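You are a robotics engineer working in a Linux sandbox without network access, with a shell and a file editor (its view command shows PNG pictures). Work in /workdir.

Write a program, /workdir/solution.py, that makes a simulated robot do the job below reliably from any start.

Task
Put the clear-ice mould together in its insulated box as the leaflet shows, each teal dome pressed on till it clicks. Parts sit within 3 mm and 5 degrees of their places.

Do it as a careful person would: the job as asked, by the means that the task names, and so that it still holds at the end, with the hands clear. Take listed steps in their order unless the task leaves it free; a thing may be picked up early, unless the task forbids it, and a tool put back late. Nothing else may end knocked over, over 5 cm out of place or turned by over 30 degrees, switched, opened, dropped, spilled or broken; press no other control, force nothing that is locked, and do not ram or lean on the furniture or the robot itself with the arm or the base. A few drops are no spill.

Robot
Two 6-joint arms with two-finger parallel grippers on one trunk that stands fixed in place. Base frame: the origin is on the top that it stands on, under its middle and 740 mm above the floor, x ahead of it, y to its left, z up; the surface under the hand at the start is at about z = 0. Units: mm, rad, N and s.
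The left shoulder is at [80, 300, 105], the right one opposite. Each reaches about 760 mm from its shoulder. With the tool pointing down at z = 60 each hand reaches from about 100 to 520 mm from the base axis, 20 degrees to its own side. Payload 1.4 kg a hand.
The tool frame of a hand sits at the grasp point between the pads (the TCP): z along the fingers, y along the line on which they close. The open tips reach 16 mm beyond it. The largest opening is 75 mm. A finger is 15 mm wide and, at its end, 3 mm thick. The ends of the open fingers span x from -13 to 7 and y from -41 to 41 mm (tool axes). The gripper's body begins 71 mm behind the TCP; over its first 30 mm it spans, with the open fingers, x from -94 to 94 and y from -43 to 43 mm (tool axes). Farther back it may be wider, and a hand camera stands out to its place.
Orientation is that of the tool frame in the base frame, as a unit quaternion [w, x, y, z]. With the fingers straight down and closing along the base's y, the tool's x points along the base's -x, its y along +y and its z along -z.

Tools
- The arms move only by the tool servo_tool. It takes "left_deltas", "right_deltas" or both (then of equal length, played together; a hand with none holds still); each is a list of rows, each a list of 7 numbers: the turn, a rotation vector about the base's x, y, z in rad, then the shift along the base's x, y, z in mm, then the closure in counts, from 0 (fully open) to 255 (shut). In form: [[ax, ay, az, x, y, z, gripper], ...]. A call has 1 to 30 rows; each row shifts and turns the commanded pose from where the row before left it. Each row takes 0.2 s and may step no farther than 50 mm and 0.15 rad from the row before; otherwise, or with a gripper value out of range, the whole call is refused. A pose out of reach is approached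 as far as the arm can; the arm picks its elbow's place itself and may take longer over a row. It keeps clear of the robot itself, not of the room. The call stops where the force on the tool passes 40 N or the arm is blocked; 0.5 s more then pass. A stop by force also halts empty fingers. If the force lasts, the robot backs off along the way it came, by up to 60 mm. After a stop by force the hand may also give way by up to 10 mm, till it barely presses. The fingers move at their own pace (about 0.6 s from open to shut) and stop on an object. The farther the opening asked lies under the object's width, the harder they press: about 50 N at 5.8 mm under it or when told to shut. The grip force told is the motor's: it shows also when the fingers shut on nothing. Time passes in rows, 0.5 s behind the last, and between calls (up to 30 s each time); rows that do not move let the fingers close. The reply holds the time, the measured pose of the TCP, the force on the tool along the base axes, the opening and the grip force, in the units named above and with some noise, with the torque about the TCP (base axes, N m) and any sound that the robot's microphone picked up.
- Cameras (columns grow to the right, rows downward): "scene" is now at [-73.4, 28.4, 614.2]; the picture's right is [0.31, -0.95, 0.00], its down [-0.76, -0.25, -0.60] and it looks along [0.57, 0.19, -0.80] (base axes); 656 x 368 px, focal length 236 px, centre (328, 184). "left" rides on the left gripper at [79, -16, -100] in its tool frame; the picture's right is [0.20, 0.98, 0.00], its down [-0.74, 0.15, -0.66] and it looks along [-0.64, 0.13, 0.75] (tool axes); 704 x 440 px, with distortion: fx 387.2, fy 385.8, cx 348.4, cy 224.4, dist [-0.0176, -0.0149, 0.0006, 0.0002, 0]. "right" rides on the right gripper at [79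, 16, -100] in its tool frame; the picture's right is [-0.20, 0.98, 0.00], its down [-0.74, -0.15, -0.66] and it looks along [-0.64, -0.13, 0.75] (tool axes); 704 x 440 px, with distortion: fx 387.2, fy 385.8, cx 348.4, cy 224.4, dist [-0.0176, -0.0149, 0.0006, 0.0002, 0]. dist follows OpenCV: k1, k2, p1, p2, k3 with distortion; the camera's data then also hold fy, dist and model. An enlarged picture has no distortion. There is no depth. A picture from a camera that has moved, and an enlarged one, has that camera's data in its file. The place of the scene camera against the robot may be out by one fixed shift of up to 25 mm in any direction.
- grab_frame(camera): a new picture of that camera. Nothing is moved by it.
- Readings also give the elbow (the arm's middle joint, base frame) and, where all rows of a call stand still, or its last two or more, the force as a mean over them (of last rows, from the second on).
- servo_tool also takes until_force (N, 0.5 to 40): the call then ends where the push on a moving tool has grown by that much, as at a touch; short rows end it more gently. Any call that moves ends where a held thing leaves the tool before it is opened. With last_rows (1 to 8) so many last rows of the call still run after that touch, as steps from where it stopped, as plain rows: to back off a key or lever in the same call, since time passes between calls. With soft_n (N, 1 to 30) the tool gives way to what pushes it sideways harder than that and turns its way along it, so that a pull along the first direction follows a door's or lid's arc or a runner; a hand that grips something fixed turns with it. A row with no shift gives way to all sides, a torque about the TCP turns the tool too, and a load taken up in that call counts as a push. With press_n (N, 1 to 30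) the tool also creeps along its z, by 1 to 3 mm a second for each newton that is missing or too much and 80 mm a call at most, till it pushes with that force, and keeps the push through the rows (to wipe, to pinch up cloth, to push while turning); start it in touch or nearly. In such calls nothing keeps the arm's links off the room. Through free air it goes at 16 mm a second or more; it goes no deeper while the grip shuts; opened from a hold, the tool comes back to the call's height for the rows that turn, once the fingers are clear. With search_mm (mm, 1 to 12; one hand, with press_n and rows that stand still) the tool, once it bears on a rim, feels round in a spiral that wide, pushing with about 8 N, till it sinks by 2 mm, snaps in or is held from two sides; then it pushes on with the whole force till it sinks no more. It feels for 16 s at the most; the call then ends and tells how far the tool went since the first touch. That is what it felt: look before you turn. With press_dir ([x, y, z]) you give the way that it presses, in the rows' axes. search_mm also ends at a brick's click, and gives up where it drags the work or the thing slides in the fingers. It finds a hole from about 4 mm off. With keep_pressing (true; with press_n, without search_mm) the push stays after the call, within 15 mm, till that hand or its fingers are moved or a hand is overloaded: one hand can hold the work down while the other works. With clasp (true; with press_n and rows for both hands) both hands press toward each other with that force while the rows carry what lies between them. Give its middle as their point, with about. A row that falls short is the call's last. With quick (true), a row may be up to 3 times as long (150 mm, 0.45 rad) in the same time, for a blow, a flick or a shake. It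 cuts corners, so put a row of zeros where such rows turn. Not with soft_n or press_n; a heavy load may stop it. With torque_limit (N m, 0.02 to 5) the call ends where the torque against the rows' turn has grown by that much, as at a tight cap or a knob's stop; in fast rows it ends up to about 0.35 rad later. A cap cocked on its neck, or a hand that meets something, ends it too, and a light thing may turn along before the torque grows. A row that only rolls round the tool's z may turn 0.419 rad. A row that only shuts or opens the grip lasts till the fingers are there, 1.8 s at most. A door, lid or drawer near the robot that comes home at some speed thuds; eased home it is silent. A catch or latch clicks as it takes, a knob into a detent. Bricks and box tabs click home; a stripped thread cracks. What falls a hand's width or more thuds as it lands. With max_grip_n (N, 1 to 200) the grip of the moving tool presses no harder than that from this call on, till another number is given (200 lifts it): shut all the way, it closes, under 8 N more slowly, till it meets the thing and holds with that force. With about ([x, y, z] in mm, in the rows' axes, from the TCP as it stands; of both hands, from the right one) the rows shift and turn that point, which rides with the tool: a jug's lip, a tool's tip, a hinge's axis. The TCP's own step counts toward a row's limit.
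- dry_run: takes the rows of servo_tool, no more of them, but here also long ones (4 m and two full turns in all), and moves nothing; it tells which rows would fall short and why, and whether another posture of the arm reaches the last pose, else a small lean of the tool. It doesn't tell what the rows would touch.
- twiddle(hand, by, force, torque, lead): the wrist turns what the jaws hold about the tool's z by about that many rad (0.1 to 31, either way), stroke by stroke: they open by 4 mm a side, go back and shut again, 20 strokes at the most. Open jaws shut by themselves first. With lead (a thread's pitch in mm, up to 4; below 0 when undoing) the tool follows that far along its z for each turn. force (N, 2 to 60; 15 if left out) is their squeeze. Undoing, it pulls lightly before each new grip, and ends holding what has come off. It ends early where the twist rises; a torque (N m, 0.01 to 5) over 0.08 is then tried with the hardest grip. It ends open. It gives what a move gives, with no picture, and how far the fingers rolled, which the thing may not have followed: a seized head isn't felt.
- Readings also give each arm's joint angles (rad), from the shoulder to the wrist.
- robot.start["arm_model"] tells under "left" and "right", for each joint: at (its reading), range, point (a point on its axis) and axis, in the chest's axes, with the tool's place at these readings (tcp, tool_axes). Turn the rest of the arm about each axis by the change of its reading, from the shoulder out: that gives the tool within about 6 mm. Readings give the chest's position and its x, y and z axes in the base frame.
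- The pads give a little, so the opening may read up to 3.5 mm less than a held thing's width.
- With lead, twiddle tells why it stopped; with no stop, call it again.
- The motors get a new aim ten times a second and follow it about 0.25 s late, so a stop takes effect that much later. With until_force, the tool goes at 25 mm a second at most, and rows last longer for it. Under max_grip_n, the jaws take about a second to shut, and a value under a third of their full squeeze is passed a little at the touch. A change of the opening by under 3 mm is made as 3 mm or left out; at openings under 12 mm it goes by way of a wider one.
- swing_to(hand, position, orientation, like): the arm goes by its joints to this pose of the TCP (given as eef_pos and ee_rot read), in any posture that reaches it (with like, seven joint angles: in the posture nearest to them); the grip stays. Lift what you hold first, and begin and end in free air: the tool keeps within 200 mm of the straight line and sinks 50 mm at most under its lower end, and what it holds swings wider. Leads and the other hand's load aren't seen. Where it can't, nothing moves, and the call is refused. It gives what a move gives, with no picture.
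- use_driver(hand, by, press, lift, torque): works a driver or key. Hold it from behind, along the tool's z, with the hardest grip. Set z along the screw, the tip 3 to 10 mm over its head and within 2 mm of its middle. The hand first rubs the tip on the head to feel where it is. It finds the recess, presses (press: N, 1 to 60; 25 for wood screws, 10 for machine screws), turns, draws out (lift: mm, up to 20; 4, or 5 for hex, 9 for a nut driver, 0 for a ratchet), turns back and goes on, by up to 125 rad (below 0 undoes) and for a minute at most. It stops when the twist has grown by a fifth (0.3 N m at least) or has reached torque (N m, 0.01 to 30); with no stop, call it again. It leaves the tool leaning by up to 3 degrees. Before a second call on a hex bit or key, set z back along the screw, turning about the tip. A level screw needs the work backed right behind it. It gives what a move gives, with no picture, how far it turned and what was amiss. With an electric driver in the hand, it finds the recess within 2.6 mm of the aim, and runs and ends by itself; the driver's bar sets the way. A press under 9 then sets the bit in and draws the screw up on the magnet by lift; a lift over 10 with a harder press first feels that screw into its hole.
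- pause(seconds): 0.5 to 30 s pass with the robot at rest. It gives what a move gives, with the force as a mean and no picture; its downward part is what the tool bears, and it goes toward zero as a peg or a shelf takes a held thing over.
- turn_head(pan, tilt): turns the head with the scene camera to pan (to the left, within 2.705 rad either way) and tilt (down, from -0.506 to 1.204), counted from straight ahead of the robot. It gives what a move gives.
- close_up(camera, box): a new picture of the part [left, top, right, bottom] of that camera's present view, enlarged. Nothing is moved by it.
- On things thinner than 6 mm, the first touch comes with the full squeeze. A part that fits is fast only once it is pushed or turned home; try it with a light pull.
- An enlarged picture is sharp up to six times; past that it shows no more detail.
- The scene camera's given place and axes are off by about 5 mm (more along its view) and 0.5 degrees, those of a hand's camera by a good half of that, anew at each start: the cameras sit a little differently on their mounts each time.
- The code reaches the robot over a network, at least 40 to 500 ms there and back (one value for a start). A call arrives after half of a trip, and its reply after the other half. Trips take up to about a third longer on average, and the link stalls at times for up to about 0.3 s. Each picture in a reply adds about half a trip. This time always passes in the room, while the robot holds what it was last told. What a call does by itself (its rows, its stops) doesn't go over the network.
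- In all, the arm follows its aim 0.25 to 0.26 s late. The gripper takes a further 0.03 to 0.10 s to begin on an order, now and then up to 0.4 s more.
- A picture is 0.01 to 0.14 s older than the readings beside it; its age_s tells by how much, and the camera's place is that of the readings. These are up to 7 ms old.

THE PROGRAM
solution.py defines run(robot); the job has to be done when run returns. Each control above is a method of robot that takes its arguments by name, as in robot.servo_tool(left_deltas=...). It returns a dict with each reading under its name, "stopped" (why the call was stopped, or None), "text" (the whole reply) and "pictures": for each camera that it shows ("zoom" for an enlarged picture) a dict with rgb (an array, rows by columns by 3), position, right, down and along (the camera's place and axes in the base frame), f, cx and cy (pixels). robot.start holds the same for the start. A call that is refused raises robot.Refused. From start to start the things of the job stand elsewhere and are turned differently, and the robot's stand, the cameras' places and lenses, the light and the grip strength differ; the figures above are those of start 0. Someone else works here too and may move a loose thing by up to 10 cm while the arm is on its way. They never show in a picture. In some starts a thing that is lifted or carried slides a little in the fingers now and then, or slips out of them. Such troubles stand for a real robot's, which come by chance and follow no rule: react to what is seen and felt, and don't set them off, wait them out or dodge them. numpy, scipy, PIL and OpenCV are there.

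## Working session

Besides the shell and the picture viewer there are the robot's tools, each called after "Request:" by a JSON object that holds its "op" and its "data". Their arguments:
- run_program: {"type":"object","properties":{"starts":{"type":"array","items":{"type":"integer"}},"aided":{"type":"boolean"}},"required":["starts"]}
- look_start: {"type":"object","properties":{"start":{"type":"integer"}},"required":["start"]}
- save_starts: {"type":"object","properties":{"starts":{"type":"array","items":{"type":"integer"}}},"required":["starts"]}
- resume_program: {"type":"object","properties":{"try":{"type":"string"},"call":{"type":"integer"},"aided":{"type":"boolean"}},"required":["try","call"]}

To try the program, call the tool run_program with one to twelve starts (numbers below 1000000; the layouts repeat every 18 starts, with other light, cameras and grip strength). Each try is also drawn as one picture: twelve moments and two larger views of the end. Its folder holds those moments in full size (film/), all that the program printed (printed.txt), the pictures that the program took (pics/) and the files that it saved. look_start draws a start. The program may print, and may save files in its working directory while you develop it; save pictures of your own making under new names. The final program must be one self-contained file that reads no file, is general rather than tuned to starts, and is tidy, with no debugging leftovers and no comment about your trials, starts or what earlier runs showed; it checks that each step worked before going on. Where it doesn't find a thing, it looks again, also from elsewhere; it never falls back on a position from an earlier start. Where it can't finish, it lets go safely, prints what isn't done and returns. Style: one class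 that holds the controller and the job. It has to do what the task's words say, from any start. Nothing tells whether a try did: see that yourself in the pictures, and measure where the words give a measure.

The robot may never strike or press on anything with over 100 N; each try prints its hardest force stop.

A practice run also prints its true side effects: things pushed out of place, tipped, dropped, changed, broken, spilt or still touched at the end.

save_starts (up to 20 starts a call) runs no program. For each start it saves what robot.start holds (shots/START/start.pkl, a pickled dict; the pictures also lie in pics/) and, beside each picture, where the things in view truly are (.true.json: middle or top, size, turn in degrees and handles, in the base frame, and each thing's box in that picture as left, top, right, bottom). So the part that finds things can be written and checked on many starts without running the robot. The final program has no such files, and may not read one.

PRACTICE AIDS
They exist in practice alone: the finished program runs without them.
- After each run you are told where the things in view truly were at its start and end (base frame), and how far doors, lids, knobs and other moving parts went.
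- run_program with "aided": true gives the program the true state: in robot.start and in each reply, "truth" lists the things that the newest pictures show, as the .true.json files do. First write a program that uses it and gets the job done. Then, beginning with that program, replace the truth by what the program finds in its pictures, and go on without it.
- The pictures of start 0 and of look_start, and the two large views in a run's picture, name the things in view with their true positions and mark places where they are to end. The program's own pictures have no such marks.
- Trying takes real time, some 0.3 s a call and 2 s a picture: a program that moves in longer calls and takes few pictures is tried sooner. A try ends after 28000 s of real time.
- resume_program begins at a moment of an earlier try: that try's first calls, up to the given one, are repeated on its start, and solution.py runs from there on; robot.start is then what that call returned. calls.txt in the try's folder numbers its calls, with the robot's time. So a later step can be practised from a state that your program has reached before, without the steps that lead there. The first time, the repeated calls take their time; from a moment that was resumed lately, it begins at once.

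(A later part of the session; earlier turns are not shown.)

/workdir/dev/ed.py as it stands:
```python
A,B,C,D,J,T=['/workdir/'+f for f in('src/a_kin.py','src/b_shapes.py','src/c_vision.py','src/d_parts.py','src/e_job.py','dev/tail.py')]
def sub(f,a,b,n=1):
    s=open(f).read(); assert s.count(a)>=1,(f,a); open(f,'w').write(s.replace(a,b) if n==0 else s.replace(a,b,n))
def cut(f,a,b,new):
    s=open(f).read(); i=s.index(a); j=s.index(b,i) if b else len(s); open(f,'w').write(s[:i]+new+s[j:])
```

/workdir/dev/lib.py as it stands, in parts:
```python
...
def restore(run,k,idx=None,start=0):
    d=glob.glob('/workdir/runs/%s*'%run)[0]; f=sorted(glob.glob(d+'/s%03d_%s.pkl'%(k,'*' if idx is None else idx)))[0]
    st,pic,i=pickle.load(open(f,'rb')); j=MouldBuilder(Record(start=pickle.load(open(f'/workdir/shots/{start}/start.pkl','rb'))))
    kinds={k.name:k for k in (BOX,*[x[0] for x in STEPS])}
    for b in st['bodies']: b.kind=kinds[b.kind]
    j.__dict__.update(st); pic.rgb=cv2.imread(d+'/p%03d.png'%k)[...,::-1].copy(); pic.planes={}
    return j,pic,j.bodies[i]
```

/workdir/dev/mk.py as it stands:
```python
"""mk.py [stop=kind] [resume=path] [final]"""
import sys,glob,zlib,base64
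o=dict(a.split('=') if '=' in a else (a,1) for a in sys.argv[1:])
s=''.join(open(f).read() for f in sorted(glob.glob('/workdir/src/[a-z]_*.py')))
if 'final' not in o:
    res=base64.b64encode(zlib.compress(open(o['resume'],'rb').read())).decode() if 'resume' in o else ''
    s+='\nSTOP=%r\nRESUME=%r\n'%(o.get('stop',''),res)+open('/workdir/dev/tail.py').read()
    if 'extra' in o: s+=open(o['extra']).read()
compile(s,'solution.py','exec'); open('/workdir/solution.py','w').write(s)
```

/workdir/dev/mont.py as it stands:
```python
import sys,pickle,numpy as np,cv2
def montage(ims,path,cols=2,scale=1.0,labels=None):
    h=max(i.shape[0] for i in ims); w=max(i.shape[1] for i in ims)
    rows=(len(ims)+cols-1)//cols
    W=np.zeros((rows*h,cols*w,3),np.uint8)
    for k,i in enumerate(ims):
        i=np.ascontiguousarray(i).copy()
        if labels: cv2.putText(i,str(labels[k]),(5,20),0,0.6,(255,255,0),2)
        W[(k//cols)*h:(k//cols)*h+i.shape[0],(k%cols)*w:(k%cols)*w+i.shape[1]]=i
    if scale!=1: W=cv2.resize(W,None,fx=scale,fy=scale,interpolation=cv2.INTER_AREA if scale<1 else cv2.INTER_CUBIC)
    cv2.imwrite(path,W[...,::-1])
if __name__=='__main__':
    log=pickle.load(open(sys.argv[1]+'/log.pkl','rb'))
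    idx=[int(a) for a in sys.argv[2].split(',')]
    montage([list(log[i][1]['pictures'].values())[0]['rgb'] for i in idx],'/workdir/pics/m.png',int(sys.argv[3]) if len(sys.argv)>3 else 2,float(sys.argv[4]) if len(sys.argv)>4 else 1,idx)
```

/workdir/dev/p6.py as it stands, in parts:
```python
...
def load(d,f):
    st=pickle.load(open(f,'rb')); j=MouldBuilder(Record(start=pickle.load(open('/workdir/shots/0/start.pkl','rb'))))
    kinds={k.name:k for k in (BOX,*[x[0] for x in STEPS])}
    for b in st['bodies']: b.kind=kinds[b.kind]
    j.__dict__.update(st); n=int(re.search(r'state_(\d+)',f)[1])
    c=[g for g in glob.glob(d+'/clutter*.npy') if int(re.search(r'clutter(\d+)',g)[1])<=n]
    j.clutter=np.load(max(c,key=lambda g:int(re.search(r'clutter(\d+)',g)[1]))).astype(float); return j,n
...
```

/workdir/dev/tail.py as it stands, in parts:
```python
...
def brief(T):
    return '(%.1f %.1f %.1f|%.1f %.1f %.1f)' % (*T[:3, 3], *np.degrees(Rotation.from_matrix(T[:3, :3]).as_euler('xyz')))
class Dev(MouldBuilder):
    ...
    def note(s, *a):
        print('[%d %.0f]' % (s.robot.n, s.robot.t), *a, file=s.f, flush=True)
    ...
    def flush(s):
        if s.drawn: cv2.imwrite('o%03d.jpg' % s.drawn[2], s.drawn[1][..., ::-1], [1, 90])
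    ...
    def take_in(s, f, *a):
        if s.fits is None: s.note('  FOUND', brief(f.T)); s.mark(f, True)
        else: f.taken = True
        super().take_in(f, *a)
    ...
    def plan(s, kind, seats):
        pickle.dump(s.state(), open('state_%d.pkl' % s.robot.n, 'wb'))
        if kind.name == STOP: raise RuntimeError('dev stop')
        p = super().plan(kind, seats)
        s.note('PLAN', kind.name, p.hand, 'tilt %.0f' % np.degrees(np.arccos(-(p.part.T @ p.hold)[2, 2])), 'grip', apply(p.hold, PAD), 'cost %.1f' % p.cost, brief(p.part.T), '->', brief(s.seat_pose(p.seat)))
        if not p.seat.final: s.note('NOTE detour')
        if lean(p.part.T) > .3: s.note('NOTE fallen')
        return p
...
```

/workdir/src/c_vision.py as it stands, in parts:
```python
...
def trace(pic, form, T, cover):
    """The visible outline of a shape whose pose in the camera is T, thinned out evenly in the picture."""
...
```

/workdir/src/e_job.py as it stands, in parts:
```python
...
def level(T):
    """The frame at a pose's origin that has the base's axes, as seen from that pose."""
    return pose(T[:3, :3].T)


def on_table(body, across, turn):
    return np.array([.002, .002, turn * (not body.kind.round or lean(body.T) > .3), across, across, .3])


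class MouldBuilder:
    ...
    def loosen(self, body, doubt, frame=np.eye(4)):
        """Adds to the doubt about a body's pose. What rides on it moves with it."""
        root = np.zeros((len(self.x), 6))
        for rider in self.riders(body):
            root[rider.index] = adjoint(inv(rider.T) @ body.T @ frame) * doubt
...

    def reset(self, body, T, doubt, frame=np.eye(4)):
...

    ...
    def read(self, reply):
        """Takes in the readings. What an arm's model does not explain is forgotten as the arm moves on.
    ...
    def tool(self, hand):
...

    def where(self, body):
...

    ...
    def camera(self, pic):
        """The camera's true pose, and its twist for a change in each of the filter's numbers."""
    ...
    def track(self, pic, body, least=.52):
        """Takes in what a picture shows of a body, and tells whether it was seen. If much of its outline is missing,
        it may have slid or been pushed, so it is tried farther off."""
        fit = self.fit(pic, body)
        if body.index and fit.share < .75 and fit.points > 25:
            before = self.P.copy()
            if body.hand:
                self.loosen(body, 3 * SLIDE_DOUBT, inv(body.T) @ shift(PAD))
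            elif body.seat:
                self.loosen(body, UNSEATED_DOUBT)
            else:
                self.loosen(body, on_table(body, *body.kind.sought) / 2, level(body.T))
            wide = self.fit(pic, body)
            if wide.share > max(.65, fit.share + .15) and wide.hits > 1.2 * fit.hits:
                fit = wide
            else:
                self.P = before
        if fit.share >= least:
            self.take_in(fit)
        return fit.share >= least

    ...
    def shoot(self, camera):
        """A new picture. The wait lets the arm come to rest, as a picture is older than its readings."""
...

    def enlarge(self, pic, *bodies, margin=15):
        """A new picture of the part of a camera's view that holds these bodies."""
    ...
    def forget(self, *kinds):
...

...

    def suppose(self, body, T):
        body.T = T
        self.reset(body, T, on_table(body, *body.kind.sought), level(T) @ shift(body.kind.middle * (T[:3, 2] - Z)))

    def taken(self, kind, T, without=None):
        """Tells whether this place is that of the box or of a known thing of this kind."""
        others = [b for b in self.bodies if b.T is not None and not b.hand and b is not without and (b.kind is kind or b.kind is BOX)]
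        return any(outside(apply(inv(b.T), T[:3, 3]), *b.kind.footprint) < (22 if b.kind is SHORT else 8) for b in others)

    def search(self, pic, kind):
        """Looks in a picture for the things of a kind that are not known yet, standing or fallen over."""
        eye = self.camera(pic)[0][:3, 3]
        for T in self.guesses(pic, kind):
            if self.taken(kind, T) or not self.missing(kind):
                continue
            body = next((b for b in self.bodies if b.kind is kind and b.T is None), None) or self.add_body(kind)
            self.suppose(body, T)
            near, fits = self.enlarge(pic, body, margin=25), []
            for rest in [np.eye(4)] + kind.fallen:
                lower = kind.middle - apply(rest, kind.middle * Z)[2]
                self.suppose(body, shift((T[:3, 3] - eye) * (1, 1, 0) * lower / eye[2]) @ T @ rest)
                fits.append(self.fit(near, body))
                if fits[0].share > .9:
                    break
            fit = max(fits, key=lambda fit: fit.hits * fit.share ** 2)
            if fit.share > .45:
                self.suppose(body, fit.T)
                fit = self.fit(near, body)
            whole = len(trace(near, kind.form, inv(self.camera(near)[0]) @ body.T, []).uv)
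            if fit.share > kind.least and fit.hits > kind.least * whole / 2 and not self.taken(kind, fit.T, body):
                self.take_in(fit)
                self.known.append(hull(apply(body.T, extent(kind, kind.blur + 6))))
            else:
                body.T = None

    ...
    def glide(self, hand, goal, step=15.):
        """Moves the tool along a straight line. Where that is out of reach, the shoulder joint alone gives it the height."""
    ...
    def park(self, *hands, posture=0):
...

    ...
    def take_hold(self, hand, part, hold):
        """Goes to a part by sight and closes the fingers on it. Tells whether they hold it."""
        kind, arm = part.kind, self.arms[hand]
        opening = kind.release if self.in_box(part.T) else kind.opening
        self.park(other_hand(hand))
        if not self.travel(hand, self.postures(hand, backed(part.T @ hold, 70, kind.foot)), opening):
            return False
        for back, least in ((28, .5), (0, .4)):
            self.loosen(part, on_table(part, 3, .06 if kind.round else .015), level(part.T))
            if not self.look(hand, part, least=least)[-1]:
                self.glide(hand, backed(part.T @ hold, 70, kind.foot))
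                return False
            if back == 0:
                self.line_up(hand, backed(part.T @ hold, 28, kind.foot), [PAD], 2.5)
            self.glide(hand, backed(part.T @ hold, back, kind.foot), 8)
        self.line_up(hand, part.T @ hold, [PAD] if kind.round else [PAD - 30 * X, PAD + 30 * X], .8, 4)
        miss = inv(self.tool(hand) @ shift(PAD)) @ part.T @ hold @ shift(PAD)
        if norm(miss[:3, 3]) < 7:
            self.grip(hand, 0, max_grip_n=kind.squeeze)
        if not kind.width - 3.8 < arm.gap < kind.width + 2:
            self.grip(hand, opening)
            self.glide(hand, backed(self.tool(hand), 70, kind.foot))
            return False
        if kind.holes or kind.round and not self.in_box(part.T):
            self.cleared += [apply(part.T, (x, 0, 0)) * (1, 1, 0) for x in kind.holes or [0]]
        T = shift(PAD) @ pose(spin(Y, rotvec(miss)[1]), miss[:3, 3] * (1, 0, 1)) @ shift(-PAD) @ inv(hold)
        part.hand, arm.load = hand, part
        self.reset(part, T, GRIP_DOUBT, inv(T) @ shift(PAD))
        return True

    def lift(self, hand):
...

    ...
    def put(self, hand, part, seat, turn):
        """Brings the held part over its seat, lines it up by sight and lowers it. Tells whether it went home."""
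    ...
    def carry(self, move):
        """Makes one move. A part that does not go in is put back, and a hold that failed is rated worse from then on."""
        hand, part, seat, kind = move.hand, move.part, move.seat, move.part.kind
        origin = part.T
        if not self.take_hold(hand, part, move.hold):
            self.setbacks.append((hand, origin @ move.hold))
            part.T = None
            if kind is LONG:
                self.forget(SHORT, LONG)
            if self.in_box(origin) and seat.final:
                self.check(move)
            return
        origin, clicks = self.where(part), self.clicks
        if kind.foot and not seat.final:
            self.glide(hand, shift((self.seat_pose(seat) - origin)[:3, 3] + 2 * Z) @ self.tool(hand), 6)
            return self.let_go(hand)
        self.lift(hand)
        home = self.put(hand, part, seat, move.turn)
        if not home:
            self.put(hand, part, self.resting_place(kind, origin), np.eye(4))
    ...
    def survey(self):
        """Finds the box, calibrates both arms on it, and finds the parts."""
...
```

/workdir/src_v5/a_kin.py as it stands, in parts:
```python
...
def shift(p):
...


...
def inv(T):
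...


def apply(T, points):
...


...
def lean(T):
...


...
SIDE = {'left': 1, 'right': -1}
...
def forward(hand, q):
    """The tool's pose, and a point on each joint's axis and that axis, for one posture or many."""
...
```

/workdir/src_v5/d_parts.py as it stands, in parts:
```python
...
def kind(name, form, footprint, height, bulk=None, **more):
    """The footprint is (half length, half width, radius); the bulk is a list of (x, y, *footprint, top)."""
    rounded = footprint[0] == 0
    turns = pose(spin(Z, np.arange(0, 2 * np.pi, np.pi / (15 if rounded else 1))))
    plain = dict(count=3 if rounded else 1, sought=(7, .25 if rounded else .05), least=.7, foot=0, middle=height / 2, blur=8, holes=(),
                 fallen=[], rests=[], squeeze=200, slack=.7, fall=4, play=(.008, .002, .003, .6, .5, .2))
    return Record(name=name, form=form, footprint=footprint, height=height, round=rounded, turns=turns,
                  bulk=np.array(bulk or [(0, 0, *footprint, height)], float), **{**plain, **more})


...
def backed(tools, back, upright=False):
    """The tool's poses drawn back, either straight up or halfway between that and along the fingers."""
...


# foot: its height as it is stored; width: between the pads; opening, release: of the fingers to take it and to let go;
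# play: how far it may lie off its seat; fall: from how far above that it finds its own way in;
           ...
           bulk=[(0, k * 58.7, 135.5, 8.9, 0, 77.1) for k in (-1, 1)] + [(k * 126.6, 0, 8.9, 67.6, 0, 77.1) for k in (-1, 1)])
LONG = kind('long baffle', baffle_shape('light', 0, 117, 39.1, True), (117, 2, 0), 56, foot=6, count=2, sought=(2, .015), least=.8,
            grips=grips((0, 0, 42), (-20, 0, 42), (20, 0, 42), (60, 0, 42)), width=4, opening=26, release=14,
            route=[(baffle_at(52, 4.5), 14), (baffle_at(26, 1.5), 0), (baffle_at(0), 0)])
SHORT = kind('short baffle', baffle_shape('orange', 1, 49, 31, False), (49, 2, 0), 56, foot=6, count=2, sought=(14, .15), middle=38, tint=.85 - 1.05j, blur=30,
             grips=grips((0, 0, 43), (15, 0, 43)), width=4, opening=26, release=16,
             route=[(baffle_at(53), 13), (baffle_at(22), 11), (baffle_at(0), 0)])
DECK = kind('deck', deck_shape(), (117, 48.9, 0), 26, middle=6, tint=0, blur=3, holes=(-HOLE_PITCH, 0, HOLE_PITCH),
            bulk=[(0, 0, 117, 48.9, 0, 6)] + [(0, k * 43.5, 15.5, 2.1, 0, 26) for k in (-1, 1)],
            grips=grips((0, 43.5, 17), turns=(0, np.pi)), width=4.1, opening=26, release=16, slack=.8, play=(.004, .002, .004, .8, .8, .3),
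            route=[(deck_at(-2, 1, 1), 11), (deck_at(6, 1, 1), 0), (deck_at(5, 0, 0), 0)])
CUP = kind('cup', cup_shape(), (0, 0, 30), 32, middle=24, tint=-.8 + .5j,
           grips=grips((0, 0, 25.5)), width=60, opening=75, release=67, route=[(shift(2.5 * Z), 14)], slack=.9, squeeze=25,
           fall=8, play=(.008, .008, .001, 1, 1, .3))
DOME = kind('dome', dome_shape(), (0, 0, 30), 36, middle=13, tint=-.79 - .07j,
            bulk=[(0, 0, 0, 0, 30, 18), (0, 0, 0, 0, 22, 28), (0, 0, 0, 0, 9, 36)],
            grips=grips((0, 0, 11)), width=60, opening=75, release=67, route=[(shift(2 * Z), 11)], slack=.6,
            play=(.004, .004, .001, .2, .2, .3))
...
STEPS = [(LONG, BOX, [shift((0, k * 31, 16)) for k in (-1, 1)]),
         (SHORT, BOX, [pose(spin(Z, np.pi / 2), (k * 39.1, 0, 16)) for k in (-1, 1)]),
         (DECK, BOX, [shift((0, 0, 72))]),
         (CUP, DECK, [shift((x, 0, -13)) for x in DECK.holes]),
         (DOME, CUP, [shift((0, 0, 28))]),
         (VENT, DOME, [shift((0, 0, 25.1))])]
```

```bash
cd /workdir/dev; python3 - <<'E'
from ed import *
cut(J,"    def suppose(","    def taken(",'''    def suppose(self, body, T):
        body.T = T
        self.reset(body, T, on_table(body, *body.kind.sought), level(T) @ shift(body.kind.middle * (T[:3, 2] - Z)))
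        self.loosen(body, np.r_[0, 0, 0, body.kind.groove, 0, 0])

    def best_fit(self, pic, body, poses):
        """Tries a body in these poses, the likeliest first, and leaves it supposed near the one that fits best."""
        def attempt(T):
            self.suppose(body, T)
            return self.fit(pic, body)

        def merit(fit):
            return fit.hits * fit.share ** 2

        fits = [attempt(poses[0])]
        fits += [attempt(T) for T in poses[1:] if fits[0].share < .9]
        for count in (4, 2, 1):
            fits = [attempt(fit.T) for fit in sorted(fits, key=merit)[-count:] if fit.share > .4]
        return fits[0] if fits else None

''')
cut(J,"            near, fits = self.enlarge(pic, body, margin=25), []","                self.take_in(fit)\n                self.known",'''            near, away = self.enlarge(pic, body, margin=25), (T[:3, 3] - eye) * (1, 1, 0) / eye[2]
            rests = [shift(away * (kind.middle - apply(rest, kind.middle * Z)[2])) @ T @ rest for rest in kind.fallen]
            fit = self.best_fit(near, body, [T] + rests)
            whole = len(trace(near, kind.form, inv(self.camera(near)[0]) @ body.T, []).uv)
            if fit and fit.share > kind.least and fit.hits > kind.least * whole / 2 and not self.taken(kind, fit.T, body):
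''')
sub(D,"least=.7, foot=0,","least=.7, foot=0, groove=0,")
sub(D,"foot=6, count=2, sought=(2, .015)","foot=6, groove=12, count=2, sought=(2, .015)")
sub(D,"# foot: its height as it is stored;","# foot: its height as it is stored; groove: how far it may stand along that;")
sub(J,"        for back, least in ((28, .5), (0, .4)):\n","        for back, least in ((28, .7 if lean(part.T) > .3 else .5), (0, .4)):\n")
sub(J,"""                self.forget(SHORT, LONG)
""","""                self.forget(SHORT, LONG)
            elif kind.fallen:
                self.search(self.shoot(hand), kind)
""")
E
cat > t7.py <<'E'
from lib import *
def go(run,k):
    j,pic,b=restore(run,k); kind=b.kind; T=b.T.copy(); eye=j.camera(pic)[0][:3,3]
    if kind.fallen:
        m=apply(T,kind.middle*Z); T=shift((eye+(m-eye)*(eye[2]-kind.middle)/(eye[2]-m[2]))*(1,1,0))
    away=(T[:3,3]-eye)*(1,1,0)/eye[2]; t=time.time()
    f=j.best_fit(pic,b,[T]+[shift(away*(kind.middle-apply(r,kind.middle*Z)[2]))@T@r for r in kind.fallen])
    print(run,k,kind.name,f and ('%.2f %d'%(f.share,f.hits),f.T[:3,3],'%.0f'%np.degrees(lean(f.T)),'%.0f'%np.degrees(np.arctan2(f.T[1,2],f.T[0,2]))),'%.1fs'%(time.time()-t))
for a in sys.argv[1:]:
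    r,ks=a.split(':')
    for k in ks.split(','): go(r,int(k))
E
grep -h "FOUND" -B1 ../runs/021_start{36,40,42,44,61,63}/log.txt | grep "long baffle trial" | cut -c1-100 | head -12;  python3 t7.py 021_start63:148,150,153,156 021_start46:29,30,31,42,43,44 021_start40:139 019_start43:22 021_start36:10,11 021_start42:10,11 021_start61:10,11,12
```

```text
[20 49]   o010 scene long baffle trial 0.94 hits 239 of 253 (437.3 295.0 5.8|0.0 0.1 -8.3)
[21 49]   o011 scene long baffle trial 0.97 hits 242 of 250 (442.6 330.6 5.7|0.0 0.2 -8.3)
[15 31]   o008 scene long baffle trial 0.98 hits 254 of 258 (447.6 386.7 5.9|-0.0 -0.0 171.2)
[16 31]   o009 scene long baffle trial 0.98 hits 253 of 258 (453.2 422.4 5.9|-0.0 -0.0 171.2)
[20 48]   o010 scene long baffle trial 0.97 hits 224 of 231 (416.0 268.4 6.0|0.0 0.0 5.7)
[21 48]   o011 scene long baffle trial 0.97 hits 225 of 232 (412.5 304.3 6.0|0.0 0.0 5.7)
[20 52]   o010 scene long baffle trial 0.97 hits 234 of 241 (351.9 330.1 6.0|0.0 -0.0 -1.2)
[21 52]   o011 scene long baffle trial 0.96 hits 230 of 240 (352.8 366.1 6.0|0.0 -0.0 -1.2)
[45 100]   o029 scene long baffle trial 0.95 hits 241 of 254 (266.5 393.3 5.9|-0.0 -0.0 -178.8)
[46 100]   o030 scene long baffle trial 0.98 hits 230 of 234 (265.7 429.2 5.9|-0.0 -0.0 -178.8)
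[20 50]   o010 scene long baffle trial 0.97 hits 228 of 235 (365.6 414.5 6.0|0.0 -0.0 20.6)
[21 50]   o011 scene long baffle trial 0.97 hits 228 of 235 (353.1 448.3 6.0|0.0 -0.0 20.6)
021_start63 148 vent ('0.71 44', array([246.66, 212.13,   2.23]), '60', '109') 4.5s
021_start63 150 vent ('0.90 53', array([244.52, 206.67,   8.7 ]), '90', '90') 5.1s
021_start63 153 vent ('0.82 44', array([243.  , 209.33,   8.96]), '90', '91') 4.7s
021_start63 156 vent ('0.90 61', array([243.36, 207.8 ,   8.76]), '90', '91') 5.3s
021_start46 29 long baffle ('0.89 208', array([379.77, 356.52,   5.99]), '0', '101') 0.5s
021_start46 30 long baffle None 0.1s
021_start46 31 long baffle None 0.1s
021_start46 42 long baffle ('0.88 202', array([379.73, 356.42,   6.  ]), '0', '117') 0.5s
021_start46 43 long baffle None 0.1s
021_start46 44 long baffle None 0.1s
021_start40 139 vent ('0.94 68', array([185.6 , 242.08,   8.91]), '90', '63') 4.6s
019_start43 22 vent ('0.86 59', array([ 127.  , -188.45,   25.01]), '180', '-140') 4.8s
021_start36 10 long baffle ('0.97 235', array([437.45, 295.01,   5.68]), '0', '-25') 0.5s
021_start36 11 long baffle ('0.97 247', array([442.63, 330.62,   5.65]), '0', '-24') 0.4s
021_start42 10 long baffle ('0.97 224', array([416.02, 268.32,   5.93]), '0', '-29') 0.7s
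021_start42 11 long baffle ('0.97 225', array([412.56, 304.24,   5.93]), '0', '-33') 0.5s
021_start61 10 short baffle None 0.1s
021_start61 11 short baffle None 0.3s
021_start61 12 short baffle None 0.4s
```

```bash
cd /workdir; cat > dev/x_drop.py <<'E'

class Dropper(Dev):
    cut = None
    def play(s, hand, rows, **o):
        arm = s.arms[hand]
        if s.cut is None or not arm.load: return super().play(hand, rows, **o)
        k, s.cut = s.cut, None
        wide = int(255 * (1 - min(75, arm.load.kind.width + 10) / 75))
        s.read(s.robot.servo_tool(**{hand + '_deltas': [(r if k >= 0 else [0.] * 6) + [255 if i < k else wide] for i, r in enumerate(rows[:max(k, 0) + 3])]}))
        arm.opening = min(75, arm.load.kind.width + 10); arm.command, arm.aim, arm.anchored = forward(hand, arm.q)[0], arm.q, False
        s.note('NOTE DROP', k, brief(s.where(arm.load)))
        raise InterruptedError
def run(robot):
    j = Dropper(robot); rng = np.random.default_rng(int(robot.start['left_eef_pos'][0] * 10)); j.survey(); out = []
    first = [LONG, SHORT][::1 if rng.random() < .5 else -1]
    for n, kind in enumerate(first + [CUP, DOME, CUP, DOME, DECK]):
        try:
            seat = Record(on=j.box, T={'long baffle': STEPS[0][2][0], 'short baffle': STEPS[1][2][0], 'deck': STEPS[2][2][0]}.get(kind.name, shift((0, 0, 70))), route=kind.route, final=True)
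            j.park(*SIDE); m = j.plan(kind, [seat])
            if not j.take_hold(m.hand, m.part, m.hold): continue
            origin = j.where(m.part); j.lift(m.hand); j.cut = k = int(rng.choice([-1, 1, 2, 3, 4, 5, 6]))
            try: j.put(m.hand, m.part, seat, m.turn)
            except InterruptedError: pass
            m.part.hand = j.arms[m.hand].load = None; m.part.T = origin
            j.glide(m.hand, backed(j.tool(m.hand), 60, True)); j.park(*SIDE)
            pic = j.enlarge(j.overviews['start'], m.part, margin=70); m.part.T = None
            cv2.imwrite('d%d_%s_%d.png' % (n, kind.name[:4], k), pic.rgb[..., ::-1]); out.append((n, kind.name, k, origin, j.robot.truth))
        except RuntimeError as e: j.note('NOTE', e)
    j.flush(); pickle.dump(out, open('drops.pkl', 'wb'))
E
python3 dev/mk.py extra=dev/x_drop.py
```

```text
(no output)
```

Request:
{"op": "run_program", "data": {"starts": [0,1,2,3,4,5,6,8,10,11], "aided": true}}

```text
start 0: the program ran to its end; ended at 257 s after 126 calls; force stops 0; side effects: none; picture: runs/022_start0/film.png
truly, at the start (base frame, mm): long baffle middle [446.0, 334.0, 34.0], turned 172.0 degrees; short baffle middle [371.0, 272.0, 34.0], turned 172.0 degrees; long baffle middle [441.0, 298.0, 34.0], turned 172.0 degrees; short baffle middle [502.0, 254.0, 34.0], turned 172.0 degrees; mould deck middle [304.0, 56.0, 13.0], turned -89.0 degrees; lower ball mould middle [337.0, -136.0, 16.0], turned 0.0 degrees; overflow vent middle [145.0, -160.0, 13.0], turned 54.0 degrees; lower ball mould middle [173.0, 48.0, 16.0], turned -159.0 degrees; overflow vent middle [185.0, -234.0, 13.0], turned 180.0 degrees; lower ball mould middle [445.0, -143.0, 16.0], turned 111.0 degrees; overflow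 vent middle [472.0, -284.0, 13.0], turned -4.0 degrees; upper ball mould middle [538.0, -138.0, 18.0], turned 170.0 degrees; upper ball mould middle [400.0, -240.0, 18.0], turned 100.0 degrees; upper ball mould middle [611.0, -265.0, 18.0], turned -143.0 degrees; baffle holder middle [441.0, 298.0, 10.0], turned -98.0 degrees; button plate middle [440.0, -365.0, 17.0], turned 0.0 degrees
truly, at the end (base frame, mm): long baffle middle [446.0, 334.0, 34.0], turned 172.0 degrees; short baffle middle [368.0, 272.0, 34.0], turned 173.0 degrees; long baffle middle [442.0, 299.0, 34.0], turned 172.0 degrees; short baffle middle [502.0, 254.0, 34.0], turned 172.0 degrees; mould deck middle [322.0, 63.0, 13.0], turned -89.0 degrees; lower ball mould middle [337.0, -136.0, 16.0], turned 0.0 degrees; overflow vent middle [145.0, -160.0, 13.0], turned 54.0 degrees; lower ball mould middle [300.0, -5.0, 22.0], turned -173.0 degrees; overflow vent middle [185.0, -234.0, 13.0], turned 180.0 degrees; lower ball mould middle [467.0, -117.0, 16.0], turned 41.0 degrees; overflow vent middle [472.0, -284.0, 13.0], turned -4.0 degrees; upper ball mould middle [542.0, -138.0, 18.0], turned 169.0 degrees; upper ball mould middle [426.0, -216.0, 18.0], turned 102.0 degrees; upper ball mould middle [581.0, -271.0, 18.0], turned -142.0 degrees; valve spring middle [266.0, -493.0, 16.0], turned 90.0 degrees; valve spring middle [266.0, -449.0, 16.0], turned 90.0 degrees

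start 1: the program ran to its end; ended at 305 s after 129 calls; force stops 0; side effects: none; picture: runs/022_start1/film.png
truly, at the start (base frame, mm): long baffle middle [442.0, 296.0, 34.0], turned -174.0 degrees; short baffle middle [385.0, 217.0, 34.0], turned -174.0 degrees; long baffle middle [446.0, 260.0, 34.0], turned -174.0 degrees; short baffle middle [516.0, 232.0, 34.0], turned -174.0 degrees; mould deck middle [310.0, -9.0, 13.0], turned -93.0 degrees; lower ball mould middle [324.0, -197.0, 16.0], turned 94.0 degrees; overflow vent middle [189.0, 28.0, 13.0], turned -165.0 degrees; lower ball mould middle [440.0, -202.0, 16.0], turned -93.0 degrees; overflow vent middle [197.0, -242.0, 13.0], turned 144.0 degrees; lower ball mould middle [307.0, -379.0, 16.0], turned 127.0 degrees; overflow vent middle [636.0, -286.0, 13.0], turned 142.0 degrees; upper ball mould middle [331.0, -287.0, 18.0], turned 95.0 degrees; upper ball mould middle [502.0, -312.0, 18.0], turned 77.0 degrees; upper ball mould middle [539.0, -187.0, 18.0], turned -93.0 degrees; baffle holder middle [446.0, 260.0, 10.0], turned -84.0 degrees; button plate middle [440.0, -415.0, 17.0], turned 0.0 degrees
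truly, at the end (base frame, mm): long baffle middle [442.0, 296.0, 34.0], turned -174.0 degrees; short baffle middle [439.0, 176.0, 2.0], turned -173.0 degrees; long baffle middle [446.0, 262.0, 34.0], turned -174.0 degrees; short baffle middle [516.0, 232.0, 34.0], turned -174.0 degrees; mould deck middle [364.0, -9.0, 50.0], turned -90.0 degrees; lower ball mould middle [357.0, -179.0, 16.0], turned 27.0 degrees; overflow vent middle [189.0, 28.0, 13.0], turned -165.0 degrees; lower ball mould middle [486.0, -166.0, 16.0], turned 115.0 degrees; overflow vent middle [197.0, -242.0, 13.0], turned 144.0 degrees; lower ball mould middle [307.0, -379.0, 16.0], turned 127.0 degrees; overflow vent middle [636.0, -286.0, 13.0], turned 142.0 degrees; upper ball mould middle [354.0, -269.0, 18.0], turned 102.0 degrees; upper ball mould middle [489.0, -299.0, 18.0], turned 89.0 degrees; upper ball mould middle [545.0, -189.0, 18.0], turned -95.0 degrees; valve spring middle [266.0, -455.0, 16.0], turned 90.0 degrees; valve spring middle [266.0, -499.0, 16.0], turned 90.0 degrees

start 2: the program ran to its end; ended at 270 s after 129 calls; force stops 0; side effects: none; picture: runs/022_start2/film.png
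truly, at the start (base frame, mm): long baffle middle [414.0, 367.0, 34.0], turned -174.0 degrees; short baffle middle [356.0, 288.0, 34.0], turned -174.0 degrees; long baffle middle [418.0, 331.0, 34.0], turned -174.0 degrees; short baffle middle [487.0, 302.0, 34.0], turned -174.0 degrees; mould deck middle [318.0, 126.0, 13.0], turned -90.0 degrees; lower ball mould middle [108.0, -130.0, 16.0], turned 3.0 degrees; overflow vent middle [218.0, 193.0, 13.0], turned 131.0 degrees; lower ball mould middle [429.0, -110.0, 16.0], turned 69.0 degrees; overflow vent middle [404.0, -185.0, 13.0], turned -97.0 degrees; lower ball mould middle [544.0, -129.0, 16.0], turned -176.0 degrees; overflow vent middle [201.0, -291.0, 13.0], turned -173.0 degrees; upper ball mould middle [326.0, -168.0, 18.0], turned -105.0 degrees; upper ball mould middle [317.0, -67.0, 18.0], turned 70.0 degrees; upper ball mould middle [621.0, -233.0, 18.0], turned -109.0 degrees; baffle holder middle [418.0, 331.0, 10.0], turned -84.0 degrees; button plate middle [440.0, -315.0, 17.0], turned 0.0 degrees
truly, at the end (base frame, mm): long baffle middle [414.0, 367.0, 34.0], turned -174.0 degrees; short baffle middle [355.0, 290.0, 34.0], turned -174.0 degrees; long baffle middle [402.0, 329.0, 34.0], turned -174.0 degrees; short baffle middle [487.0, 302.0, 34.0], turned -174.0 degrees; mould deck middle [314.0, 134.0, 13.0], turned -90.0 degrees; lower ball mould middle [124.0, -197.0, 16.0], turned -34.0 degrees; overflow vent middle [218.0, 193.0, 13.0], turned 131.0 degrees; lower ball mould middle [444.0, -85.0, 16.0], turned 24.0 degrees; overflow vent middle [404.0, -185.0, 13.0], turned -97.0 degrees; lower ball mould middle [544.0, -129.0, 16.0], turned -176.0 degrees; overflow vent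 middle [201.0, -291.0, 13.0], turned -173.0 degrees; upper ball mould middle [342.0, -106.0, 19.0], turned 140.0 degrees; upper ball mould middle [294.0, -43.0, 19.0], turned 36.0 degrees; upper ball mould middle [621.0, -233.0, 18.0], turned -109.0 degrees; valve spring middle [266.0, -487.0, 16.0], turned 90.0 degrees; valve spring middle [266.0, -531.0, 16.0], turned 90.0 degrees

start 3: the program ran to its end; ended at 278 s after 129 calls; force stops 0; side effects: none; picture: runs/022_start3/film.png
truly, at the start (base frame, mm): long baffle middle [397.0, 434.0, 34.0], turned -170.0 degrees; short baffle middle [345.0, 352.0, 34.0], turned -170.0 degrees; long baffle middle [404.0, 399.0, 34.0], turned -170.0 degrees; short baffle middle [475.0, 375.0, 34.0], turned -170.0 degrees; mould deck middle [307.0, 134.0, 13.0], turned -96.0 degrees; lower ball mould middle [319.0, -168.0, 16.0], turned -12.0 degrees; overflow vent middle [136.0, -90.0, 13.0], turned 10.0 degrees; lower ball mould middle [311.0, -74.0, 16.0], turned -1.0 degrees; overflow vent middle [205.0, 174.0, 13.0], turned 28.0 degrees; lower ball mould middle [526.0, -38.0, 16.0], turned 90.0 degrees; overflow vent middle [598.0, -163.0, 13.0], turned -30.0 degrees; upper ball mould middle [166.0, -11.0, 18.0], turned -77.0 degrees; upper ball mould middle [424.0, -181.0, 18.0], turned 95.0 degrees; upper ball mould middle [415.0, -61.0, 18.0], turned -160.0 degrees; button plate middle [440.0, -265.0, 17.0], turned 0.0 degrees; plate rest middle [440.0, -265.0, 7.0], turned 0.0 degrees
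truly, at the end (base frame, mm): long baffle middle [397.0, 434.0, 34.0], turned -170.0 degrees; short baffle middle [345.0, 352.0, 34.0], turned -170.0 degrees; long baffle middle [402.0, 398.0, 34.0], turned -170.0 degrees; short baffle middle [483.0, 376.0, 34.0], turned -170.0 degrees; mould deck middle [337.0, 134.0, 13.0], turned -91.0 degrees; lower ball mould middle [367.0, -100.0, 16.0], turned 66.0 degrees; overflow vent middle [136.0, -90.0, 13.0], turned 10.0 degrees; lower ball mould middle [347.0, -162.0, 16.0], turned 33.0 degrees; overflow vent middle [205.0, 174.0, 13.0], turned 28.0 degrees; lower ball mould middle [526.0, -38.0, 16.0], turned 90.0 degrees; overflow vent middle [598.0, -163.0, 13.0], turned -30.0 degrees; upper ball mould middle [217.0, 11.0, 18.0], turned -61.0 degrees; upper ball mould middle [424.0, -181.0, 18.0], turned 95.0 degrees; upper ball mould middle [469.0, -69.0, 18.0], turned -149.0 degrees; valve spring middle [266.0, -525.0, 16.0], turned 90.0 degrees; valve spring middle [266.0, -437.0, 16.0], turned 90.0 degrees

start 4: the program ran to its end; ended at 254 s after 127 calls; force stops 0; side effects: none; picture: runs/022_start4/film.png
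truly, at the start (base frame, mm): long baffle middle [460.0, 419.0, 34.0], turned 171.0 degrees; short baffle middle [384.0, 358.0, 34.0], turned 171.0 degrees; long baffle middle [454.0, 384.0, 34.0], turned 171.0 degrees; short baffle middle [514.0, 338.0, 34.0], turned 171.0 degrees; mould deck middle [305.0, 177.0, 13.0], turned -92.0 degrees; lower ball mould middle [351.0, -171.0, 16.0], turned 68.0 degrees; overflow vent middle [222.0, 296.0, 13.0], turned 165.0 degrees; lower ball mould middle [446.0, -163.0, 16.0], turned 68.0 degrees; overflow vent middle [123.0, -54.0, 13.0], turned -134.0 degrees; lower ball mould middle [530.0, -67.0, 16.0], turned -35.0 degrees; overflow vent middle [160.0, -157.0, 13.0], turned 139.0 degrees; upper ball mould middle [111.0, 34.0, 18.0], turned -111.0 degrees; upper ball mould middle [672.0, -154.0, 18.0], turned -85.0 degrees; upper ball mould middle [342.0, -65.0, 18.0], turned -48.0 degrees; button plate middle [440.0, -265.0, 17.0], turned 0.0 degrees; plate rest middle [440.0, -265.0, 7.0], turned 0.0 degrees
truly, at the end (base frame, mm): long baffle middle [460.0, 419.0, 34.0], turned 171.0 degrees; short baffle middle [447.0, 296.0, 27.0], turned 180.0 degrees; long baffle middle [451.0, 383.0, 34.0], turned 171.0 degrees; short baffle middle [514.0, 338.0, 34.0], turned 171.0 degrees; mould deck middle [334.0, 166.0, 13.0], turned -90.0 degrees; lower ball mould middle [333.0, -136.0, 16.0], turned 68.0 degrees; overflow vent middle [222.0, 296.0, 13.0], turned 165.0 degrees; lower ball mould middle [441.0, -159.0, 16.0], turned 68.0 degrees; overflow vent middle [123.0, -54.0, 13.0], turned -134.0 degrees; lower ball mould middle [530.0, -67.0, 16.0], turned -35.0 degrees; overflow vent middle [160.0, -157.0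, 13.0], turned 139.0 degrees; upper ball mould middle [109.0, 96.0, 18.0], turned 174.0 degrees; upper ball mould middle [672.0, -154.0, 18.0], turned -85.0 degrees; upper ball mould middle [344.0, -45.0, 18.0], turned -44.0 degrees; valve spring middle [266.0, -481.0, 16.0], turned 90.0 degrees; valve spring middle [266.0, -525.0, 16.0], turned 90.0 degrees

start 5: the program ran to its end; ended at 283 s after 131 calls; force stops 0; side effects: none; picture: runs/022_start5/film.png
truly, at the start (base frame, mm): long baffle middle [398.0, 292.0, 34.0], turned 177.0 degrees; short baffle middle [328.0, 224.0, 34.0], turned 177.0 degrees; long baffle middle [396.0, 256.0, 34.0], turned 177.0 degrees; short baffle middle [460.0, 216.0, 34.0], turned 177.0 degrees; mould deck middle [199.0, -6.0, 13.0], turned 95.0 degrees; lower ball mould middle [50.0, -137.0, 16.0], turned 120.0 degrees; overflow vent middle [187.0, -203.0, 13.0], turned -20.0 degrees; lower ball mould middle [387.0, -202.0, 16.0], turned -44.0 degrees; overflow vent middle [297.0, -106.0, 13.0], turned -101.0 degrees; lower ball mould middle [516.0, -218.0, 16.0], turned 57.0 degrees; overflow vent middle [307.0, -193.0, 13.0], turned -5.0 degrees; upper ball mould middle [325.0, -318.0, 18.0], turned 64.0 degrees; upper ball mould middle [429.0, -316.0, 18.0], turned 97.0 degrees; upper ball mould middle [575.0, -329.0, 18.0], turned -50.0 degrees; baffle holder middle [396.0, 256.0, 10.0], turned -93.0 degrees; button plate middle [440.0, -415.0, 17.0], turned 0.0 degrees
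truly, at the end (base frame, mm): long baffle middle [398.0, 292.0, 34.0], turned 177.0 degrees; short baffle middle [315.0, 224.0, 34.0], turned 177.0 degrees; long baffle middle [394.0, 258.0, 34.0], turned 177.0 degrees; short baffle middle [460.0, 216.0, 34.0], turned 177.0 degrees; mould deck middle [314.0, -45.0, 13.0], turned 104.0 degrees; lower ball mould middle [50.0, -137.0, 16.0], turned 120.0 degrees; overflow vent middle [187.0, -203.0, 13.0], turned -20.0 degrees; lower ball mould middle [457.0, -201.0, 29.0], turned -97.0 degrees; overflow vent middle [314.0, -107.0, 9.0], turned -103.0 degrees; lower ball mould middle [475.0, -167.0, 16.0], turned -72.0 degrees; overflow vent middle [307.0, -193.0, 13.0], turned -5.0 degrees; upper ball mould middle [325.0, -318.0, 18.0], turned 64.0 degrees; upper ball mould middle [435.0, -268.0, 18.0], turned 108.0 degrees; upper ball mould middle [561.0, -327.0, 18.0], turned -50.0 degrees; valve spring middle [266.0, -499.0, 16.0], turned 90.0 degrees; bowl seal middle [260.0, 485.0, 4.0], turned 90.0 degrees

start 6: the program ran to its end; ended at 260 s after 135 calls; force stops 0; side effects: none; picture: runs/022_start6/film.png
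truly, at the start (base frame, mm): long baffle middle [409.0, 311.0, 34.0], turned -174.0 degrees; short baffle middle [351.0, 232.0, 34.0], turned -174.0 degrees; long baffle middle [413.0, 275.0, 34.0], turned -174.0 degrees; short baffle middle [482.0, 247.0, 34.0], turned -174.0 degrees; mould deck middle [170.0, 101.0, 13.0], turned 171.0 degrees; lower ball mould middle [163.0, -301.0, 16.0], turned -172.0 degrees; overflow vent middle [329.0, -394.0, 13.0], turned 34.0 degrees; lower ball mould middle [494.0, -228.0, 16.0], turned 94.0 degrees; overflow vent middle [109.0, -78.0, 13.0], turned 55.0 degrees; lower ball mould middle [604.0, -292.0, 16.0], turned 123.0 degrees; overflow vent middle [318.0, -125.0, 13.0], turned -27.0 degrees; upper ball mould middle [304.0, -45.0, 18.0], turned -45.0 degrees; upper ball mould middle [329.0, -218.0, 18.0], turned -20.0 degrees; upper ball mould middle [388.0, -311.0, 18.0], turned -163.0 degrees; baffle holder middle [413.0, 275.0, 10.0], turned -84.0 degrees; button plate middle [440.0, -415.0, 17.0], turned 0.0 degrees
truly, at the end (base frame, mm): long baffle middle [409.0, 311.0, 34.0], turned -174.0 degrees; short baffle middle [462.0, 181.0, 2.0], turned 180.0 degrees; long baffle middle [417.0, 276.0, 34.0], turned -174.0 degrees; short baffle middle [482.0, 248.0, 34.0], turned -174.0 degrees; mould deck middle [265.0, 85.0, 13.0], turned 150.0 degrees; lower ball mould middle [163.0, -301.0, 16.0], turned -172.0 degrees; overflow vent middle [329.0, -394.0, 13.0], turned 34.0 degrees; lower ball mould middle [508.0, -200.0, 16.0], turned 74.0 degrees; overflow vent middle [109.0, -78.0, 13.0], turned 55.0 degrees; lower ball mould middle [685.0, -299.0, 16.0], turned 53.0 degrees; overflow vent middle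 [318.0, -125.0, 13.0], turned -27.0 degrees; upper ball mould middle [308.0, -41.0, 18.0], turned -41.0 degrees; upper ball mould middle [329.0, -218.0, 18.0], turned -20.0 degrees; upper ball mould middle [367.0, -317.0, 18.0], turned -162.0 degrees; bowl seal middle [260.0, 485.0, 4.0], turned 90.0 degrees; valve spring middle [266.0, -499.0, 16.0], turned 90.0 degrees

start 8: the program ran to its end; ended at 319 s after 147 calls; force stops 0; side effects: none; picture: runs/022_start8/film.png
truly, at the start (base frame, mm): long baffle middle [364.0, 366.0, 34.0], turned 179.0 degrees; short baffle middle [297.0, 295.0, 34.0], turned 179.0 degrees; long baffle middle [364.0, 330.0, 34.0], turned 179.0 degrees; short baffle middle [429.0, 292.0, 34.0], turned 179.0 degrees; mould deck middle [261.0, 68.0, 13.0], turned -180.0 degrees; lower ball mould middle [136.0, -41.0, 16.0], turned 93.0 degrees; overflow vent middle [96.0, -141.0, 13.0], turned 147.0 degrees; lower ball mould middle [416.0, -124.0, 16.0], turned 83.0 degrees; overflow vent middle [321.0, 176.0, 13.0], turned 109.0 degrees; lower ball mould middle [524.0, -126.0, 16.0], turned 84.0 degrees; overflow vent middle [298.0, -275.0, 13.0], turned 32.0 degrees; upper ball mould middle [316.0, -156.0, 18.0], turned -60.0 degrees; upper ball mould middle [443.0, -205.0, 18.0], turned 86.0 degrees; upper ball mould middle [623.0, -153.0, 18.0], turned -142.0 degrees; baffle holder middle [364.0, 330.0, 10.0], turned -91.0 degrees; button plate middle [440.0, -315.0, 17.0], turned 0.0 degrees
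truly, at the end (base frame, mm): long baffle middle [365.0, 365.0, 34.0], turned 178.0 degrees; short baffle middle [297.0, 292.0, 34.0], turned 178.0 degrees; long baffle middle [391.0, 333.0, 22.0], turned 178.0 degrees; short baffle middle [465.0, 285.0, 24.0], turned 164.0 degrees; mould deck middle [281.0, 88.0, 53.0], turned 161.0 degrees; lower ball mould middle [163.0, -34.0, 16.0], turned 94.0 degrees; overflow vent middle [96.0, -141.0, 13.0], turned 147.0 degrees; lower ball mould middle [479.0, -98.0, 16.0], turned 179.0 degrees; overflow vent middle [321.0, 176.0, 13.0], turned 109.0 degrees; lower ball mould middle [534.0, -129.0, 16.0], turned 58.0 degrees; overflow vent middle [298.0, -275.0, 13.0], turned 32.0 degrees; upper ball mould middle [307.0, -150.0, 18.0], turned -61.0 degrees; upper ball mould middle [443.0, -205.0, 18.0], turned 86.0 degrees; upper ball mould middle [598.0, -173.0, 19.0], turned -19.0 degrees; valve spring middle [266.0, -443.0, 16.0], turned 90.0 degrees; valve spring middle [266.0, -399.0, 16.0], turned 90.0 degrees

start 10: the program ran to its end; ended at 250 s after 124 calls; force stops 0; side effects: none; picture: runs/022_start10/film.png
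truly, at the start (base frame, mm): long baffle middle [388.0, 387.0, 34.0], turned -167.0 degrees; short baffle middle [340.0, 302.0, 34.0], turned -167.0 degrees; long baffle middle [396.0, 352.0, 34.0], turned -167.0 degrees; short baffle middle [469.0, 331.0, 34.0], turned -167.0 degrees; mould deck middle [196.0, 88.0, 13.0], turned -126.0 degrees; lower ball mould middle [345.0, -129.0, 16.0], turned 108.0 degrees; overflow vent middle [178.0, -157.0, 13.0], turned -57.0 degrees; lower ball mould middle [447.0, -148.0, 16.0], turned 4.0 degrees; overflow vent middle [195.0, -91.0, 13.0], turned 180.0 degrees; lower ball mould middle [532.0, -139.0, 16.0], turned 95.0 degrees; overflow vent middle [543.0, -218.0, 13.0], turned -101.0 degrees; upper ball mould middle [315.0, -218.0, 18.0], turned 165.0 degrees; upper ball mould middle [114.0, -129.0, 18.0], turned -5.0 degrees; upper ball mould middle [636.0, -206.0, 18.0], turned -76.0 degrees; button plate middle [440.0, -315.0, 17.0], turned 0.0 degrees; baffle holder middle [396.0, 352.0, 10.0], turned -77.0 degrees
truly, at the end (base frame, mm): long baffle middle [388.0, 387.0, 34.0], turned -167.0 degrees; short baffle middle [433.0, 274.0, 2.0], turned -172.0 degrees; long baffle middle [397.0, 351.0, 34.0], turned -167.0 degrees; short baffle middle [469.0, 331.0, 34.0], turned -167.0 degrees; mould deck middle [235.0, 84.0, 13.0], turned -122.0 degrees; lower ball mould middle [311.0, -192.0, 30.0], turned -60.0 degrees; overflow vent middle [178.0, -157.0, 13.0], turned -57.0 degrees; lower ball mould middle [503.0, -244.0, 16.0], turned -130.0 degrees; overflow vent middle [195.0, -91.0, 13.0], turned 180.0 degrees; lower ball mould middle [540.0, -140.0, 16.0], turned 104.0 degrees; overflow vent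 middle [543.0, -218.0, 13.0], turned -101.0 degrees; upper ball mould middle [314.0, -220.0, 18.0], turned 165.0 degrees; upper ball mould middle [116.0, -127.0, 18.0], turned -5.0 degrees; upper ball mould middle [636.0, -206.0, 18.0], turned -76.0 degrees; valve spring middle [266.0, -487.0, 16.0], turned 90.0 degrees; valve spring middle [266.0, -443.0, 16.0], turned 90.0 degrees

start 11: the program ran to its end; ended at 257 s after 133 calls; force stops 0; side effects: none; picture: runs/022_start11/film.png
truly, at the start (base frame, mm): long baffle middle [384.0, 338.0, 34.0], turned -171.0 degrees; short baffle middle [330.0, 256.0, 34.0], turned -171.0 degrees; long baffle middle [389.0, 302.0, 34.0], turned -171.0 degrees; short baffle middle [460.0, 277.0, 34.0], turned -171.0 degrees; mould deck middle [304.0, 95.0, 13.0], turned -84.0 degrees; lower ball mould middle [169.0, 15.0, 16.0], turned -139.0 degrees; overflow vent middle [148.0, -194.0, 13.0], turned 34.0 degrees; lower ball mould middle [330.0, -96.0, 16.0], turned -74.0 degrees; overflow vent middle [169.0, -141.0, 13.0], turned 1.0 degrees; lower ball mould middle [463.0, -154.0, 16.0], turned -176.0 degrees; overflow vent middle [177.0, -257.0, 13.0], turned -90.0 degrees; upper ball mould middle [327.0, -255.0, 18.0], turned -8.0 degrees; upper ball mould middle [470.0, -273.0, 18.0], turned 60.0 degrees; upper ball mould middle [635.0, -298.0, 18.0], turned -73.0 degrees; baffle holder middle [389.0, 302.0, 10.0], turned -81.0 degrees; button plate middle [440.0, -365.0, 17.0], turned 0.0 degrees
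truly, at the end (base frame, mm): long baffle middle [383.0, 340.0, 34.0], turned -171.0 degrees; short baffle middle [331.0, 256.0, 34.0], turned -171.0 degrees; long baffle middle [383.0, 316.0, 42.0], turned -174.0 degrees; short baffle middle [460.0, 277.0, 34.0], turned -171.0 degrees; mould deck middle [264.0, 78.0, 15.0], turned -94.0 degrees; lower ball mould middle [231.0, -10.0, 16.0], turned -31.0 degrees; overflow vent middle [148.0, -194.0, 13.0], turned 34.0 degrees; lower ball mould middle [443.0, -14.0, 32.0], turned -102.0 degrees; overflow vent middle [169.0, -141.0, 13.0], turned 1.0 degrees; lower ball mould middle [433.0, -128.0, 16.0], turned -111.0 degrees; overflow vent middle [177.0, -257.0, 13.0], turned -90.0 degrees; upper ball mould middle [376.0, -205.0, 18.0], turned -4.0 degrees; upper ball mould middle [534.0, -195.0, 19.0], turned -83.0 degrees; upper ball mould middle [635.0, -298.0, 18.0], turned -73.0 degrees; valve spring middle [266.0, -493.0, 16.0], turned 90.0 degrees; valve spring middle [266.0, -449.0, 16.0], turned 90.0 degrees
```

```bash
cd /workdir/dev; cat > m2.py <<'E'
import sys,glob,cv2,re
from mont import montage
fs=sorted(f for p in sys.argv[2:] for f in glob.glob('/workdir/runs/%s*/d*_%s_*.png'%(sys.argv[1],p)))
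ims=[cv2.imread(f)[:,110:546,::-1] for f in fs]
montage(ims,'/workdir/pics/m.png',5 if len(fs)<21 else 8,.72 if len(fs)<21 else .45,[re.search(r'start(\d+)',f)[1]+' '+f.split('/')[-1][:-4] for f in fs])
E
python3 m2.py 022 long shor
```

```text
(no output)
```

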